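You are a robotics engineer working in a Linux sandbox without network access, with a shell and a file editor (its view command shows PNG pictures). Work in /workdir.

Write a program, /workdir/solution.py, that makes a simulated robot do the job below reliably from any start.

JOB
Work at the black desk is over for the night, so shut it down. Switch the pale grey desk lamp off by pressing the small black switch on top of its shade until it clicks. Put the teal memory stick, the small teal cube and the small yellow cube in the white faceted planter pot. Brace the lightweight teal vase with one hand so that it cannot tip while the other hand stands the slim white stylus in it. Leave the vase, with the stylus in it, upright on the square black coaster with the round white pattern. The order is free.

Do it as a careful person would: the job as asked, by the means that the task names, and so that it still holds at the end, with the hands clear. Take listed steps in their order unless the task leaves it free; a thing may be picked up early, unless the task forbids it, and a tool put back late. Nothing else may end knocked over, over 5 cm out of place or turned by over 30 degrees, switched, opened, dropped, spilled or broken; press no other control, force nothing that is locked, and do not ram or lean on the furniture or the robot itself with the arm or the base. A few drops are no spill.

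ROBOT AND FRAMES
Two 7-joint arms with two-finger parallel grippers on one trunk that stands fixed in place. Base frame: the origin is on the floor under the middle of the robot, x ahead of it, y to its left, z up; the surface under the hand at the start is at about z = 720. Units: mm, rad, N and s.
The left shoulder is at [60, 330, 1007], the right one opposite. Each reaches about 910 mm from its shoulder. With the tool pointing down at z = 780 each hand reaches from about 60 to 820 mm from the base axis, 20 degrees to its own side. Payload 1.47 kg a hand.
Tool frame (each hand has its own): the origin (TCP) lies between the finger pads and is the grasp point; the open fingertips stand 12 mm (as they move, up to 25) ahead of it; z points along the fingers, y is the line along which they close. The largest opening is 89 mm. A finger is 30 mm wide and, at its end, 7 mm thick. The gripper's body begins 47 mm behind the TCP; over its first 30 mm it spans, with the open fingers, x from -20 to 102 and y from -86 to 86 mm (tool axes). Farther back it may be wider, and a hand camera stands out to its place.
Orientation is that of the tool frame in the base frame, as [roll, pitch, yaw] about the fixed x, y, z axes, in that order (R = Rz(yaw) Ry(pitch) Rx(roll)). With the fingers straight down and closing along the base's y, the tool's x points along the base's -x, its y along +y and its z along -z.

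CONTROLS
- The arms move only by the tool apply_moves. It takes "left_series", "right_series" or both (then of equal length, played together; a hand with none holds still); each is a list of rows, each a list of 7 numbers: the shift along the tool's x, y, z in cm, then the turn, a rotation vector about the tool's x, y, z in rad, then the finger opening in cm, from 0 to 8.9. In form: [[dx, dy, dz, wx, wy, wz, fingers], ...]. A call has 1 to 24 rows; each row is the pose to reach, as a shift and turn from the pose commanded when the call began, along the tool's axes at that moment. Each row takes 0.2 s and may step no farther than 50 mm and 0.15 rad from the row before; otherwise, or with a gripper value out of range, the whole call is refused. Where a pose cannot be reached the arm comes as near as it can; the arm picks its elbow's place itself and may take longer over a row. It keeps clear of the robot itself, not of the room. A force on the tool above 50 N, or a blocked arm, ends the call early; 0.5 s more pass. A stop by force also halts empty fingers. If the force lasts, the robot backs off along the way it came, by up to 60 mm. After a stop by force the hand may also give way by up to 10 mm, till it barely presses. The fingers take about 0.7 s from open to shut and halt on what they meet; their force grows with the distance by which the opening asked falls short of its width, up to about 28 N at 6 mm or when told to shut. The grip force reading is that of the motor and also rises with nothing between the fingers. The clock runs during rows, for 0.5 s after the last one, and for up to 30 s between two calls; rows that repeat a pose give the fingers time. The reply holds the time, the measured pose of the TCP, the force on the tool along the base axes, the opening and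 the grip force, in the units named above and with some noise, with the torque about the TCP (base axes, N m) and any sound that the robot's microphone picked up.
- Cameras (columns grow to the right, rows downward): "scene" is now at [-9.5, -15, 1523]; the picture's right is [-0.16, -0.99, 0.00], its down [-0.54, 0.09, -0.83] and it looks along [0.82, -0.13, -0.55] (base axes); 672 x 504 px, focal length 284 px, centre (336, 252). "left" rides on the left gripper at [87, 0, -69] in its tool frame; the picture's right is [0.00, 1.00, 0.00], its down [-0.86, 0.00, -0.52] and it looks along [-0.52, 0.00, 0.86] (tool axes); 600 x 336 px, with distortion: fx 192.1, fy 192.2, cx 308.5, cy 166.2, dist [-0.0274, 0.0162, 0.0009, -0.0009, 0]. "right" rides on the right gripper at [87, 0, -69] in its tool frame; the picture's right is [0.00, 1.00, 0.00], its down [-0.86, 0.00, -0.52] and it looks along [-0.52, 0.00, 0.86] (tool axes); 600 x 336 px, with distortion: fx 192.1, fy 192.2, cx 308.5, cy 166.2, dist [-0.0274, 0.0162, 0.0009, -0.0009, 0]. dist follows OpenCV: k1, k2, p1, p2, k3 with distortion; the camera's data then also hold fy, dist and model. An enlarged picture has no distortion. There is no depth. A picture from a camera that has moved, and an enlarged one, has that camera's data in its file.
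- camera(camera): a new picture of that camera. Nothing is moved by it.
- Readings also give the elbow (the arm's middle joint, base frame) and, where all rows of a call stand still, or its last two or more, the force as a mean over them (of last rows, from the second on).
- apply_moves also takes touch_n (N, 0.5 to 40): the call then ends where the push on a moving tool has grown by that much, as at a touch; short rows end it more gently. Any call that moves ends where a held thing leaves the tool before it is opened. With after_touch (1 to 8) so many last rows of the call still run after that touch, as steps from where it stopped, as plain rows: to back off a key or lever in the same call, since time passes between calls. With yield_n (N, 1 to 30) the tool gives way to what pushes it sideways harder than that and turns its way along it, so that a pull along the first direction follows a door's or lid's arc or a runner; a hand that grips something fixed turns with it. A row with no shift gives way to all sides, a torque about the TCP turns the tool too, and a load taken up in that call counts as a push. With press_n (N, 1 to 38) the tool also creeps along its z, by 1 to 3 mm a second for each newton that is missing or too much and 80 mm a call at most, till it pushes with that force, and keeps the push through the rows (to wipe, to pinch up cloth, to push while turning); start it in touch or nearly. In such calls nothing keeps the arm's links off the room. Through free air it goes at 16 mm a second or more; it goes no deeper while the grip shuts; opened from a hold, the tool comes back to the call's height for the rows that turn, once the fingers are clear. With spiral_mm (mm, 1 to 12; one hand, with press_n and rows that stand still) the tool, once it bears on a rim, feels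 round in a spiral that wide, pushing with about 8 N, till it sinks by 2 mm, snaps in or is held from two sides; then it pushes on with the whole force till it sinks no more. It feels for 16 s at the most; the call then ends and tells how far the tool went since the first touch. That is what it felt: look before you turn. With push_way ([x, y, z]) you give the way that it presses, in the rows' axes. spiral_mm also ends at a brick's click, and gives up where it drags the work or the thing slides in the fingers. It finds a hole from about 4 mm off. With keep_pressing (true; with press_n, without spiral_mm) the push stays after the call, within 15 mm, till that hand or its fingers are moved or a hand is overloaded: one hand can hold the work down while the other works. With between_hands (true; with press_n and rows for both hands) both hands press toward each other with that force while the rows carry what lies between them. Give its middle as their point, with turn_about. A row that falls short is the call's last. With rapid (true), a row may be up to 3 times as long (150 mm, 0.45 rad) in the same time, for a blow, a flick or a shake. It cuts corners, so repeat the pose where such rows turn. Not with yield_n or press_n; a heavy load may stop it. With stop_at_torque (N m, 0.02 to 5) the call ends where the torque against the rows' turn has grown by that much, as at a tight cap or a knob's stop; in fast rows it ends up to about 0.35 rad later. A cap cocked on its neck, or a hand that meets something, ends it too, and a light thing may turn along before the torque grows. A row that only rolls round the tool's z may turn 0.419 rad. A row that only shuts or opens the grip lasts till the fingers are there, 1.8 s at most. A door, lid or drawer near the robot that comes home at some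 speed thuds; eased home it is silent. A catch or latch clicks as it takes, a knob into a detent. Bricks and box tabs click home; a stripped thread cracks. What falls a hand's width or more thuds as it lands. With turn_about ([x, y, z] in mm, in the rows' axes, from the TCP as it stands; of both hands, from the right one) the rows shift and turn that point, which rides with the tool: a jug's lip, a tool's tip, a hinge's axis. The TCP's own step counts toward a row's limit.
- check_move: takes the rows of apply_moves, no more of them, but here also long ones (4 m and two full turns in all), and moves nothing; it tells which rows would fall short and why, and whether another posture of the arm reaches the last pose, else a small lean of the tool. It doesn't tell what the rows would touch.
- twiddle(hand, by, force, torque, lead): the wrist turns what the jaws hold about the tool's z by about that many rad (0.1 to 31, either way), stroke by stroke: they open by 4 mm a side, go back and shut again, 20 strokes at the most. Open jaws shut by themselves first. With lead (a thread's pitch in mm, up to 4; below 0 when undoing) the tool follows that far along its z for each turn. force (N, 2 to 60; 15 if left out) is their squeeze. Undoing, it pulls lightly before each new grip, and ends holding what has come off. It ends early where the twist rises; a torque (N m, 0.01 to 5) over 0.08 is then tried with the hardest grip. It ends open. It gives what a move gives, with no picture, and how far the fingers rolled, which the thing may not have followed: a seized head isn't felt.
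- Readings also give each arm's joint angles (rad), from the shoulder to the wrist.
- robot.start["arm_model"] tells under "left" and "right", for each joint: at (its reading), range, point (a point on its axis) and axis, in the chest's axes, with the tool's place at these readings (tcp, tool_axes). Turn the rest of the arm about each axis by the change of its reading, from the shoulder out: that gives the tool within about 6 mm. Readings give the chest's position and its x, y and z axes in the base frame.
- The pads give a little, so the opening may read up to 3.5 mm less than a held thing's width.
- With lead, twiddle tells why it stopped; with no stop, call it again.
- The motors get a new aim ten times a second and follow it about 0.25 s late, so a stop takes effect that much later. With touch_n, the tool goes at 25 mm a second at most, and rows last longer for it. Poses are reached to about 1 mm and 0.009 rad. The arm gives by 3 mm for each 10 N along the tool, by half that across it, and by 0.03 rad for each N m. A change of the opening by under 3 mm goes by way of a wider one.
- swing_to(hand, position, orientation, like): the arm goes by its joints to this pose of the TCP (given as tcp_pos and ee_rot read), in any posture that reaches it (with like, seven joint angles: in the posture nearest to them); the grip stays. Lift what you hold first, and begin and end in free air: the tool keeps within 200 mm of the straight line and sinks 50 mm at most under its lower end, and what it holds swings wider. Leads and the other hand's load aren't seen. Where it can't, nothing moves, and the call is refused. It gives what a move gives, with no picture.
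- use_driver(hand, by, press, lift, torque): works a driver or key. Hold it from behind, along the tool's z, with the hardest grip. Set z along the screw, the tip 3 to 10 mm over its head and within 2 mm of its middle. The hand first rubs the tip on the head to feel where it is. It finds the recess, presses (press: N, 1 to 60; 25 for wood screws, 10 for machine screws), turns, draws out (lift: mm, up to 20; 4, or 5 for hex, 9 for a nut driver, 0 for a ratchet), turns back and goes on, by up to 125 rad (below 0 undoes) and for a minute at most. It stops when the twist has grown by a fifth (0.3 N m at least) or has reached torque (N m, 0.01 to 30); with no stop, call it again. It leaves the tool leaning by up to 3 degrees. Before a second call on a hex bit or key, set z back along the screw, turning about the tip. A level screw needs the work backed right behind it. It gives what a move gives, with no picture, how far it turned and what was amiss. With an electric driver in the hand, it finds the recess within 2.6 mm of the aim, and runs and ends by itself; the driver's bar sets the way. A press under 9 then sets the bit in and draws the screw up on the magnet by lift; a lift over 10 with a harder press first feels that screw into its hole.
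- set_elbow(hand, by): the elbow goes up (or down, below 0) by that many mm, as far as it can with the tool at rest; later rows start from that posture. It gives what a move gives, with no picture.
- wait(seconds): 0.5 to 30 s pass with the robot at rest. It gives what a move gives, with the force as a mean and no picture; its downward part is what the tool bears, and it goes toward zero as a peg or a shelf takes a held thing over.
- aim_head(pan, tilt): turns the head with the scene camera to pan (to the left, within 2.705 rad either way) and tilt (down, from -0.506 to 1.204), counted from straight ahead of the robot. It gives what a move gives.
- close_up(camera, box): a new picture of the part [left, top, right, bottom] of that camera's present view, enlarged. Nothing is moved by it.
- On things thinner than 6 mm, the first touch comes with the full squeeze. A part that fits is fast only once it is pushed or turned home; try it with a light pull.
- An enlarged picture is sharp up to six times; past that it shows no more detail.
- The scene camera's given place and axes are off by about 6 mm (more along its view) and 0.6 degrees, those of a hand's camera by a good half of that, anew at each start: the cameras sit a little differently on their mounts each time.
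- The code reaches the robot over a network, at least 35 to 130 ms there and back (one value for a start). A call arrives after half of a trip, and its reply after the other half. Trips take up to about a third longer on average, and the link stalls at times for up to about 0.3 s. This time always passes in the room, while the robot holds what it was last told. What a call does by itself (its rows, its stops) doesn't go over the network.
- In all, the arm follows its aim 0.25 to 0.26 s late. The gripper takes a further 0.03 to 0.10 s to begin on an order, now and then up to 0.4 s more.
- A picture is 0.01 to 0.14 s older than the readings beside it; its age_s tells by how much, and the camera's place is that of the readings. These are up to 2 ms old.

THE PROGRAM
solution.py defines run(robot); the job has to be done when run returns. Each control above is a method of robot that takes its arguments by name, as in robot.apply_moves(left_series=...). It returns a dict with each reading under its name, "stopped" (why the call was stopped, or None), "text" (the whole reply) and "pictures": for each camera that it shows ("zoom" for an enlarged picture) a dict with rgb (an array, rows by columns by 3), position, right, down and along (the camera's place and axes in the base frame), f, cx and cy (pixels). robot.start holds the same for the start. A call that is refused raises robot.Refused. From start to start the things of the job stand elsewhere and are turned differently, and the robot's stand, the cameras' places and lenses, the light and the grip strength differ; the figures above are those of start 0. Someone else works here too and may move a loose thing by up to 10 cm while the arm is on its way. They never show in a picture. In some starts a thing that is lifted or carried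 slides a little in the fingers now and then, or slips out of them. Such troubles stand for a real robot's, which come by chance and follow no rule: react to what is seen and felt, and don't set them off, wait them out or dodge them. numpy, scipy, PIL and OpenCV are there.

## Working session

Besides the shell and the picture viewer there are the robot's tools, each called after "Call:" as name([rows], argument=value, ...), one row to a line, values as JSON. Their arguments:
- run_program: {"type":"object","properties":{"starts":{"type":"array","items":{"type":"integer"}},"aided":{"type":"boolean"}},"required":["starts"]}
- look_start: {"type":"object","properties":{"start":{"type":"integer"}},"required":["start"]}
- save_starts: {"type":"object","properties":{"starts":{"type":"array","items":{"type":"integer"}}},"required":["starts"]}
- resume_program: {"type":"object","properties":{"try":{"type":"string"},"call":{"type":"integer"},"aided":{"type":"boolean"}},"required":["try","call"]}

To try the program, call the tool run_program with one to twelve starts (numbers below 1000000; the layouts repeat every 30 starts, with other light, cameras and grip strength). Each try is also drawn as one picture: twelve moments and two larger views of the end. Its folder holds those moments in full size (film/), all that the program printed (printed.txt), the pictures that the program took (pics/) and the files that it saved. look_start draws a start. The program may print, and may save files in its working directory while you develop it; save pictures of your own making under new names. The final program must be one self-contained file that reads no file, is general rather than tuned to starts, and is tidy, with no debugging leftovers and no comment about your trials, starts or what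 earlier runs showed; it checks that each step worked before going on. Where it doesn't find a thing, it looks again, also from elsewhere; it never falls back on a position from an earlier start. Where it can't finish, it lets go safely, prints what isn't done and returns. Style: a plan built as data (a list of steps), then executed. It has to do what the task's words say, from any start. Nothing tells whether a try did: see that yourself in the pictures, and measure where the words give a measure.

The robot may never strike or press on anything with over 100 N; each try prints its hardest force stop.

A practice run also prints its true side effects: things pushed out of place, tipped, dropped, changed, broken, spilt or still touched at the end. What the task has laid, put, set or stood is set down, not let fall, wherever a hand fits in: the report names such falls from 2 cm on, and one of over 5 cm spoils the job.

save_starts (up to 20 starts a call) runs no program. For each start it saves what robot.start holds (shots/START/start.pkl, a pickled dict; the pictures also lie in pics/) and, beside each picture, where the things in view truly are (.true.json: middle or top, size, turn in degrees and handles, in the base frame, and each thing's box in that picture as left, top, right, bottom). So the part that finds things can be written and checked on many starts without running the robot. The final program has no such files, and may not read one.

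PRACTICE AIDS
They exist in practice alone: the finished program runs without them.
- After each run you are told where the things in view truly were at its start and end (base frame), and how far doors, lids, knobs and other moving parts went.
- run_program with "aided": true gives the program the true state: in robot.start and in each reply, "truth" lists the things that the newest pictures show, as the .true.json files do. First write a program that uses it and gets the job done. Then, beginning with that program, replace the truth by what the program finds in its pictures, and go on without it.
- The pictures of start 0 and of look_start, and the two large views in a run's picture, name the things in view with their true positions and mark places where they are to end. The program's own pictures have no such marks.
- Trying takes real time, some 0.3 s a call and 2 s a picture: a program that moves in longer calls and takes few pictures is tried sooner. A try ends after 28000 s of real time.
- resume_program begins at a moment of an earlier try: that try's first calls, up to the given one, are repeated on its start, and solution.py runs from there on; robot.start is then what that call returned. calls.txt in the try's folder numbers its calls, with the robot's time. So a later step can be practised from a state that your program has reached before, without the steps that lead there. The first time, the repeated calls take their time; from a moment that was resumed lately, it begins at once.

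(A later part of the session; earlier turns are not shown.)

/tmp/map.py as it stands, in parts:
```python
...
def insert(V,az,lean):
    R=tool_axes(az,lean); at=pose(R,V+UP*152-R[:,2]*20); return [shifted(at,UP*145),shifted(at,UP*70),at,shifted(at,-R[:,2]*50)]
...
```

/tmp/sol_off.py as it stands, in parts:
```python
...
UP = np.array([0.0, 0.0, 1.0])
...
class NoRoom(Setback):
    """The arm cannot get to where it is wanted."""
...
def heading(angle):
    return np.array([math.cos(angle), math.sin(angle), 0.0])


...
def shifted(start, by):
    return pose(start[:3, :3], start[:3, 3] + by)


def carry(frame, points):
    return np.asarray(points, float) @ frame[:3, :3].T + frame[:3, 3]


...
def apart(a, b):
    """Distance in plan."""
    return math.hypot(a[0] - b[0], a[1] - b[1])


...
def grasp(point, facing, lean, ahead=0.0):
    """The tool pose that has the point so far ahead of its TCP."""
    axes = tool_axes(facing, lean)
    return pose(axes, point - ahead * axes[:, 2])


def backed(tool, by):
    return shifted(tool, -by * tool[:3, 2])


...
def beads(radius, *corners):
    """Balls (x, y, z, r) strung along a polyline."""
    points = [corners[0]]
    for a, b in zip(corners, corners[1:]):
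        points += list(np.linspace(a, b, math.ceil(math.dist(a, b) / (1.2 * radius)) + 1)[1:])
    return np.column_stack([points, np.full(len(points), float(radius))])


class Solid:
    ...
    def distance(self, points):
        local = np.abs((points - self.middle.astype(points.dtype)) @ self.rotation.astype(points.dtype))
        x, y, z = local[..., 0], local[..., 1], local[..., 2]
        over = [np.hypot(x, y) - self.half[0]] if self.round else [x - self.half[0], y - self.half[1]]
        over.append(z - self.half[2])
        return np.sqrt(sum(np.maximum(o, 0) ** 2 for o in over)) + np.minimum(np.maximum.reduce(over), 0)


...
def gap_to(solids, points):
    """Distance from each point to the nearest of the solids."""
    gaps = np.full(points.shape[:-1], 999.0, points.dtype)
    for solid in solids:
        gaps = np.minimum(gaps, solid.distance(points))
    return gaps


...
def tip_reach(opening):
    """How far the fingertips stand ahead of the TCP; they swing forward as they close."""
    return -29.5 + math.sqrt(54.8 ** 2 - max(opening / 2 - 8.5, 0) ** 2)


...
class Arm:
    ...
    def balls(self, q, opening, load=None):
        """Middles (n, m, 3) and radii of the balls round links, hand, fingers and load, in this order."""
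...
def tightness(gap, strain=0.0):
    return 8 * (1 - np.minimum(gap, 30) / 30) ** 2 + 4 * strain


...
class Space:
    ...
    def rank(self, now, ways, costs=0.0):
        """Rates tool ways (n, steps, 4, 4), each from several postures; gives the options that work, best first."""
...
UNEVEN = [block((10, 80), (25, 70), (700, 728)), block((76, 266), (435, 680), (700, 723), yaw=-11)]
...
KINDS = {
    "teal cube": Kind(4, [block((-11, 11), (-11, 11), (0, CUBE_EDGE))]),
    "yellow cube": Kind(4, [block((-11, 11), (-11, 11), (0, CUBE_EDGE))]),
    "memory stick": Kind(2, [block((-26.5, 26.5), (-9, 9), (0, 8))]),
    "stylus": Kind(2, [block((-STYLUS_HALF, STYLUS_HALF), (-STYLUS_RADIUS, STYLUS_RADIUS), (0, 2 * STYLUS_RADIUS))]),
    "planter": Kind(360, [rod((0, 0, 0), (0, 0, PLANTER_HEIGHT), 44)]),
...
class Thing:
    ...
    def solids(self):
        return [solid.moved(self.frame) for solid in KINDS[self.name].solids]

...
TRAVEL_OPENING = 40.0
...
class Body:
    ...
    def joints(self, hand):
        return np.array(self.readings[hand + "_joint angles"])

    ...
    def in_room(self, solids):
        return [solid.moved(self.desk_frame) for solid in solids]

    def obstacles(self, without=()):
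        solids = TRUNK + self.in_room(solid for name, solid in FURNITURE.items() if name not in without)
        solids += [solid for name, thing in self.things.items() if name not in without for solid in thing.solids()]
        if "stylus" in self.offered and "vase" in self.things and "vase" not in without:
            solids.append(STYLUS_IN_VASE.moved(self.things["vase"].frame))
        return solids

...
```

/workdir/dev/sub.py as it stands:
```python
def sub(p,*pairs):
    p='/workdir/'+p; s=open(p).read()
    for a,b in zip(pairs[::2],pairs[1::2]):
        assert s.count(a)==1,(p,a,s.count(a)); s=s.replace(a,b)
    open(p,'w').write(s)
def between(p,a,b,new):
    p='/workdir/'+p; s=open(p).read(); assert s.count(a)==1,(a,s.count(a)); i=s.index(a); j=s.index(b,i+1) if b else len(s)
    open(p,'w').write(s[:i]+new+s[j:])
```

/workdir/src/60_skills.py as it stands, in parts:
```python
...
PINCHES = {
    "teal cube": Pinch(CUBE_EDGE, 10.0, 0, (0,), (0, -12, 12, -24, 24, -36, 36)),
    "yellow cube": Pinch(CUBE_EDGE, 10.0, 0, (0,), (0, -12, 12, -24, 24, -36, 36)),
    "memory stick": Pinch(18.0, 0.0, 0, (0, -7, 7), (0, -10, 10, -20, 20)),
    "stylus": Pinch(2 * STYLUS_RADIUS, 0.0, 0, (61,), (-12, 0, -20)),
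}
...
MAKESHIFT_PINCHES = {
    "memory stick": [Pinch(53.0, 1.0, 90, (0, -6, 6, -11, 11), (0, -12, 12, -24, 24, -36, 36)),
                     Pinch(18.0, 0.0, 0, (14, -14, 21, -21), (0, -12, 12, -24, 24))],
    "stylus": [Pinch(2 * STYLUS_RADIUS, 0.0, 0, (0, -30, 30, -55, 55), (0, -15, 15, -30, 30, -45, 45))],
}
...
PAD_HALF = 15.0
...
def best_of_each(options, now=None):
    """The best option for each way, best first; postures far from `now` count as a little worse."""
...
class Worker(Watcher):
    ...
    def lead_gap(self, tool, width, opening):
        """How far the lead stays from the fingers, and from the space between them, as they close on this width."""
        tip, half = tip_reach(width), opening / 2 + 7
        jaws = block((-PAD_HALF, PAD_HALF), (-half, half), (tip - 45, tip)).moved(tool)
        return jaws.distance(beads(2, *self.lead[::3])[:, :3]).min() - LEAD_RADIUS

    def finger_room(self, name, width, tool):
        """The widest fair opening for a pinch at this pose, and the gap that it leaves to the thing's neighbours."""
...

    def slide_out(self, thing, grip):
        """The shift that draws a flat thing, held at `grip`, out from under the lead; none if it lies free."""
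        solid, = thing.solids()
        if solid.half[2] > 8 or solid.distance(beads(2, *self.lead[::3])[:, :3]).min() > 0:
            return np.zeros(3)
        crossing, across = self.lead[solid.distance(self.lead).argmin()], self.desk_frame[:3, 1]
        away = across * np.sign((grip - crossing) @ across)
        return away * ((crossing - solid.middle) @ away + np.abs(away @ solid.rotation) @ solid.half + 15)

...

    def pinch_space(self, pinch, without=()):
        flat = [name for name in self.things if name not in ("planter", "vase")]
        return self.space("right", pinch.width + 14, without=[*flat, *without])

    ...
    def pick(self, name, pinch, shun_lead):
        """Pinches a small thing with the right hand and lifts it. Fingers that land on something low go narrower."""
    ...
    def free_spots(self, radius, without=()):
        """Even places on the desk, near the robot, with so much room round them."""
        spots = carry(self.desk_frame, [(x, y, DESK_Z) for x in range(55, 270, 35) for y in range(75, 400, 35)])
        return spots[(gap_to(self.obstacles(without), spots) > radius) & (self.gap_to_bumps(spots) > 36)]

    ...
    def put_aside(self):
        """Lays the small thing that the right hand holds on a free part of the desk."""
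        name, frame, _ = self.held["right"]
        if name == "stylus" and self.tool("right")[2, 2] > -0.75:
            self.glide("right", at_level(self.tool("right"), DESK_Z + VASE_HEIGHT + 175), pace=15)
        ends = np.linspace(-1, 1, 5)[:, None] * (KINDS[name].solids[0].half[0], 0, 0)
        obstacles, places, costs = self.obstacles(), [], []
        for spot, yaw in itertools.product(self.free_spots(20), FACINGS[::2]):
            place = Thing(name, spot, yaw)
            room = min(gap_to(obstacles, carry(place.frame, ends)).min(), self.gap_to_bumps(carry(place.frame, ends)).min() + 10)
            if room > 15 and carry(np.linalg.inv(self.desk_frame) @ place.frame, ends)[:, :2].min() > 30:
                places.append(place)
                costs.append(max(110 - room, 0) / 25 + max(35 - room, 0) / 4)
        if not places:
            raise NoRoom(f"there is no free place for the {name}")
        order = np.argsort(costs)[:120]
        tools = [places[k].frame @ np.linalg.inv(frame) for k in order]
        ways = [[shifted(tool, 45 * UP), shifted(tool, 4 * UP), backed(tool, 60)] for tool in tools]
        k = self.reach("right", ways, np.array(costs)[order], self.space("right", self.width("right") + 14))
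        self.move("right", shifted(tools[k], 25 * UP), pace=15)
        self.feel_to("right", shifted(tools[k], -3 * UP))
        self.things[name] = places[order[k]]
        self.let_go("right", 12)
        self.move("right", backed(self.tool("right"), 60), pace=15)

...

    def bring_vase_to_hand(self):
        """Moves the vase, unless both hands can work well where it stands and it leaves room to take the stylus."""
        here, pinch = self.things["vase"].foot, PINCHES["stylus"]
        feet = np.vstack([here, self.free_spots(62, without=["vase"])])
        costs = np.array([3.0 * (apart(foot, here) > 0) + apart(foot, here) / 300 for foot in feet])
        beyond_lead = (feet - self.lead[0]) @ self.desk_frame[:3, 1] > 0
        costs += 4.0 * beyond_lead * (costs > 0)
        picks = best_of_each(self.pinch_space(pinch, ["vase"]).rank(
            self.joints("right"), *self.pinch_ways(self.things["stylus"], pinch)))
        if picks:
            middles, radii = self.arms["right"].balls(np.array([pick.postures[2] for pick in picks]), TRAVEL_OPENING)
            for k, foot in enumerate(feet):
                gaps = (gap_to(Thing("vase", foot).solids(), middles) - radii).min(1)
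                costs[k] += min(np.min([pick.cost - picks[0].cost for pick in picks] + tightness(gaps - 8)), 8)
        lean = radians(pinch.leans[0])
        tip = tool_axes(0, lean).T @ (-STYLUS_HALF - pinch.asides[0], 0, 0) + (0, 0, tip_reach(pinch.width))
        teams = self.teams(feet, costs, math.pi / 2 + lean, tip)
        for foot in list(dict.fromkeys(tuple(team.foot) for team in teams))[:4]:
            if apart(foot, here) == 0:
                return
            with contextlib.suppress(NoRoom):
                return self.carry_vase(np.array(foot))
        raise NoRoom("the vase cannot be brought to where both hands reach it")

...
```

View /workdir/shots/7/pics/000_scene.png

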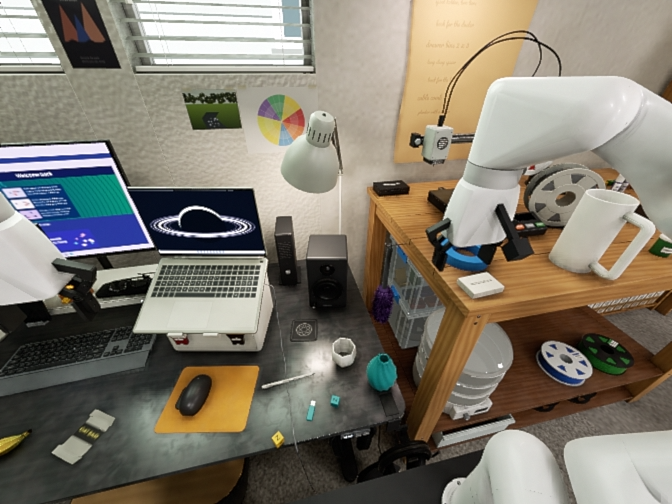

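```bash
cd /workdir && python3 - <<'E'
import sys; sys.path.insert(0,'dev')
from sub import *
between('src/60_skills.py','    def slide_out(self, thing, grip):','    def pinch_space(','''    def slides_out(self, thing, grip):
        """The shifts that draw a flat thing, held at `grip`, out from under the lead; no shift if it lies free."""
        solid, = thing.solids()
        if solid.half[2] > 8 or solid.distance(beads(2, *self.lead[::3])[:, :3]).min() > 0:
            return np.zeros((1, 3))
        crossing, (inward, across) = self.lead[solid.distance(self.lead).argmin()], self.desk_frame[:3, :2].T
        away = across * np.sign((grip - crossing) @ across)
        length = (crossing - solid.middle) @ away + np.abs(away @ solid.rotation) @ solid.half + 15
        return length * np.array([away + slant * inward for slant in (0, -0.45, 0.45)])

    def slide_cost(self, thing, slide):
        """Grows with the slide's length, and as the thing comes near to others or to the desk's edge on the way."""
        if not slide.any():
            return 0.0
        spine = carry(thing.frame, np.linspace(-1, 1, 9)[:, None] * (KINDS[thing.name].solids[0].half[0], 0, 0) + 5 * UP)
        swept = spine + np.linspace(0, 1, 6)[:, None, None] * slide
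        gap = min(gap_to(self.obstacles(without=[thing.name, "coaster"]), swept).min(),
                  carry(np.linalg.inv(self.desk_frame), thing.foot + slide)[:2].min())
        return np.linalg.norm(slide) / 25 + max(12 - gap, 0)

    def pinch_ways(self, thing, pinch, shun_lead=False):
        """Ways to look at a thing, pinch it and lift it, and their costs."""
        sides, ways, costs = KINDS[thing.name].sides, [], []
        for side, aside, lean in itertools.product(range(sides), pinch.asides, np.radians(pinch.leans)):
            facing = thing.yaw + radians(pinch.turn) + side * 2 * math.pi / sides
            tip = thing.foot + aside * heading(facing) + UP * (pinch.above + PAD_HALF * abs(math.sin(lean)))
            tool = grasp(tip, facing, lean, tip_reach(pinch.width))
            opening, gap = self.finger_room(thing.name, pinch.width, tool)
            if shun_lead and self.lead_gap(tool, pinch.width, opening) < 1:
                continue
            bump = gap_to(self.in_room(UNEVEN), tip) < 18 and pinch.above < 5
            cost = (5 * abs(lean - radians(pinch.leans[0])) + 0.4 * pinch.asides.index(aside)
                    + (pinch.width + 18 - opening) / 8 + max(2 - gap, 0) + 1.5 * bump)
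            for slide in self.slides_out(thing, tip):
                way_out = [shifted(tool, share * slide + up * UP) for share, up in ((0.3, 6), (0.65, 6), (1, 6), (1, 35))]
                ways.append([backed(tool, 75), backed(tool, 30), tool, *way_out])
                costs.append(cost + self.slide_cost(thing, slide))
        if not ways:
            raise NoRoom(f"the lead is in the way at the {thing.name}")
        return ways, costs

''')
sub('src/60_skills.py','''        if name == "stylus" and self.tool("right")[2, 2] > -0.75:
''','''        if name == "stylus" and abs((self.tool("right") @ frame)[2, 0]) > 0.85:
''')
between('src/60_skills.py','    def bring_vase_to_hand(self):','        lean = radians(pinch.leans[0])','''    def hindrance(self, feet):
        """How much harder it is to take the stylus while the vase stands at each of the places."""
        for pinch in (PINCHES["stylus"], *MAKESHIFT_PINCHES["stylus"]):
            ways, costs = self.pinch_ways(self.things["stylus"], pinch)
            picks = best_of_each(self.pinch_space(pinch, ["vase"]).rank(self.joints("right"), ways, costs))[:20]
            if picks:
                postures = np.concatenate([pick.postures for pick in picks])
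                middles, radii = self.arms["right"].balls(postures, TRAVEL_OPENING)
                gaps = np.array([(gap_to(Thing("vase", foot).solids(), middles) - radii).reshape(len(picks), -1).min(1)
                                 for foot in feet])
                return np.minimum(([pick.cost - picks[0].cost for pick in picks] + tightness(gaps - 8)).min(1), 8)
        return 0.0

    def bring_vase_to_hand(self):
        """Moves the vase, unless both hands can work well where it stands and it leaves room to take the stylus."""
        here, pinch = self.things["vase"].foot, PINCHES["stylus"]
        feet = np.vstack([here, self.free_spots(62, without=["vase"])])
        costs = np.array([3.0 * (apart(foot, here) > 0) + apart(foot, here) / 300 for foot in feet])
        beyond_lead = (feet - self.lead[0]) @ self.desk_frame[:3, 1] > 0
        costs += 4.0 * beyond_lead * (costs > 0) + self.hindrance(feet)
''')
E
./build.sh dev/p_log.py dev/p_truth.py && cp solution.py /tmp/sol_off.py; ./build.sh dev/p_log.py dev/p_cmp.py; SOL=/tmp/sol_off.py ./off.sh 7 1 20 37 67 97; grep TIGHT /tmp/off{7,1,20}.txt | head -40; grep -A12 "pick stylus" /tmp/off7.txt | cut -c1-130 | head -50
```

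```text
2067 solution.py
2039 solution.py
1 ok sim 201 cpu 54 calls 127 swings 0 {'drag': 0.0, 'gap': 14.5, 'lead': 6.0, 'strain': 0.2} short 0 ['', '[ 390. -270.  720.]'] []
7 ok sim 195 cpu 62 calls 126 swings 1 {'drag': 0.0, 'gap': -4.1, 'lead': 25.0, 'strain': 0.0} short 0 ['[335. -10. 720.]', ''] []
20 ok sim 212 cpu 58 calls 139 swings 0 {'drag': 0.0, 'gap': -5.0, 'lead': 27.2, 'strain': 0.2} short 0 ['', '', '[285. -60. 720.]'] ['Setback: the hands have no room to work together at the vase.']
37 ok sim 187 cpu 64 calls 125 swings 0 {'drag': 0.0, 'gap': 16.1, 'lead': 10.6, 'strain': 0.2} short 0 ['[475. -10. 720.]'] ['move vase [ 392. -244.] [ 353. -186.]', 'slip stylus [410. -56.] [367. -27.]', 'Setback: the right hand did not arrive: the held thing left the tool.']
67 ok sim 235 cpu 82 calls 153 swings 0 {'drag': 4.1, 'gap': -5.0, 'lead': -13.4, 'strain': 0.4} short 0 ['', '[634. -33. 724.]', '[475. -10. 720.]'] ['move vase [ 392. -244.] [ 345. -218.]', 'Setback: the right hand did not arrive: the held thing left the tool.']
97 ok sim 180 cpu 51 calls 112 swings 0 {'drag': 0.0, 'gap': -5.0, 'lead': 20.8, 'strain': 0.3} short 0 [''] ['move vase [ 392. -244.] [ 367. -169.]', 'move vase [ 367. -169.] [ 330. -198.]']
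/tmp/off7.txt:   TIGHT right -4 [ 591. -203.  743.] speaker 72
/tmp/off7.txt:   TIGHT right -4 [ 591. -203.  743.] speaker 72
/tmp/off7.txt:   TIGHT right 8 [ 455. -253.  819.] bench 8
/tmp/off20.txt:   TIGHT right -5 [ 308. -161.  740.] bench 129
/tmp/off20.txt:   TIGHT right -5 [ 308. -161.  740.] bench 129
== pick stylus  
== pick stylus  
  [72] t=111.4 (4+0s) apply r11 [448.0, 61.0, 820.8] F=[-0.1, -0.2, 0.2] w=27.0 q=[1.0, 0.4, -0.3, 2.0, 0.6, 0.6, 1.8]  
  [73] camera right pic 15
  [74] t=112.7 (0+0s) apply r4 [446.9, 76.2, 763.8] F=[-0.1, -0.2, 0.2] w=27.0 q=[1.0, 0.5, -0.2, 2.0, 0.7, 0.5, 1.8]  
  [75] t=114.8 (0+0s) apply r8 [446.6, 80.3, 746.3] F=[-0.1, -0.2, 0.2] w=27.0 q=[1.0, 0.6, -0.2, 2.0, 0.7, 0.5, 1.7]  
  [76] t=115.5 (0+0s) apply r1 [446.6, 80.3, 746.3] F=[-0.1, -0.2, 0.2] w=8 q=[1.0, 0.6, -0.2, 2.0, 0.7, 0.5, 1.7]  
  [77] t=119.2 (0+0s) apply r16 [398.0, 188.3, 783.3] F=[-0.1, -0.2, 0.2] w=8 q=[1.2, 0.6, -0.3, 1.8, 0.6, 0.6, 2.0]  
== put_aside
  [78] t=122.1 (2+0s) apply r12 [590.5, -203.4, 791.3] F=[-0.1, -0.2, 0.2] w=8 q=[0.9, 0.5, -0.6, 2.1, 0.7, 0.4, 2.5]  
  [79] t=123.0 (0+0s) apply r2 [590.5, -203.4, 771.3] F=[-0.1, -0.2, 0.2] w=8 q=[0.8, 0.5, -0.6, 2.1, 0.8, 0.4, 2.4]  
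   TIGHT right -4 [ 591. -203.  743.] speaker 72
  [80] t=125.9 (0+0s) apply r12 [590.5, -203.4, 743.3] F=[-0.1, -0.2, 0.2] w=8 q=[0.8, 0.6, -0.5, 2.1, 0.9, 0.3, 2.4]  
   TIGHT right -4 [ 591. -203.  743.] speaker 72
--
== pick stylus  
   TIGHT right 8 [ 455. -253.  819.] bench 8
  [83] t=130.4 (1+0s) apply r10 [455.4, -252.6, 819.4] F=[-0.1, -0.2, 0.2] w=27.0 q=[0.5, -0.1, -0.3, 2.8, 0.3, 0.1, 2.8]  
  [84] camera right pic 16
  [85] t=131.7 (0+0s) apply r4 [474.4, -245.7, 763.9] F=[-0.1, -0.2, 0.2] w=27.0 q=[0.4, 0.2, -0.1, 2.6, 1.2, 0.0, 2.0]  
  [86] t=133.8 (0+0s) apply r8 [479.5, -243.8, 746.9] F=[-0.1, -0.2, 0.2] w=27.0 q=[0.4, 0.3, 0.0, 2.5, 1.4, -0.0, 1.7]  
  [87] t=134.5 (0+0s) apply r1 [479.5, -243.8, 746.9] F=[-0.1, -0.2, 0.2] w=8 q=[0.4, 0.3, 0.0, 2.5, 1.4, -0.0, 1.7]  
  [88] t=135.8 (0+0s) apply r4 [479.5, -243.8, 783.9] F=[-0.1, -0.2, 0.2] w=8 q=[0.6, 0.2, -0.2, 2.6, 0.9, 0.0, 2.3]  
  [89] t=141.1 (2+0s) apply r24 [401.1, -100.2, 990.9] F=[-0.1, -0.2, 0.2] w=8 q=[1.0, -0.3, -0.8, 2.4, 0.8, 1.1, -0.5]  
  [90] t=144.2 (0+0s) apply r13 [346.2, -29.4, 1020.7] F=[-0.1, -0.2, 0.2] w=8 q=[1.4, -0.1, -1.1, 2.3, 1.1, 1.5, -2.2]  
== brace_vase 
  [91] t=144.9 (0+0s) apply l1 [327.3, 330.5, 1229.2] F=[-0.4, -0.2, 0.2] w=40.0 q=[1.5, -0.9, -0.6, 1.7, -0.5, 2.2, -2.3]  
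  [92] t=149.2 (2+0s) apply l19 [348.2, 65.1, 828.2] F=[-0.4, -0.2, 0.2] w=40.0 q=[1.9, -1.3, -1.9, 2.7, 0.3, 0.4, -2.2]  
```

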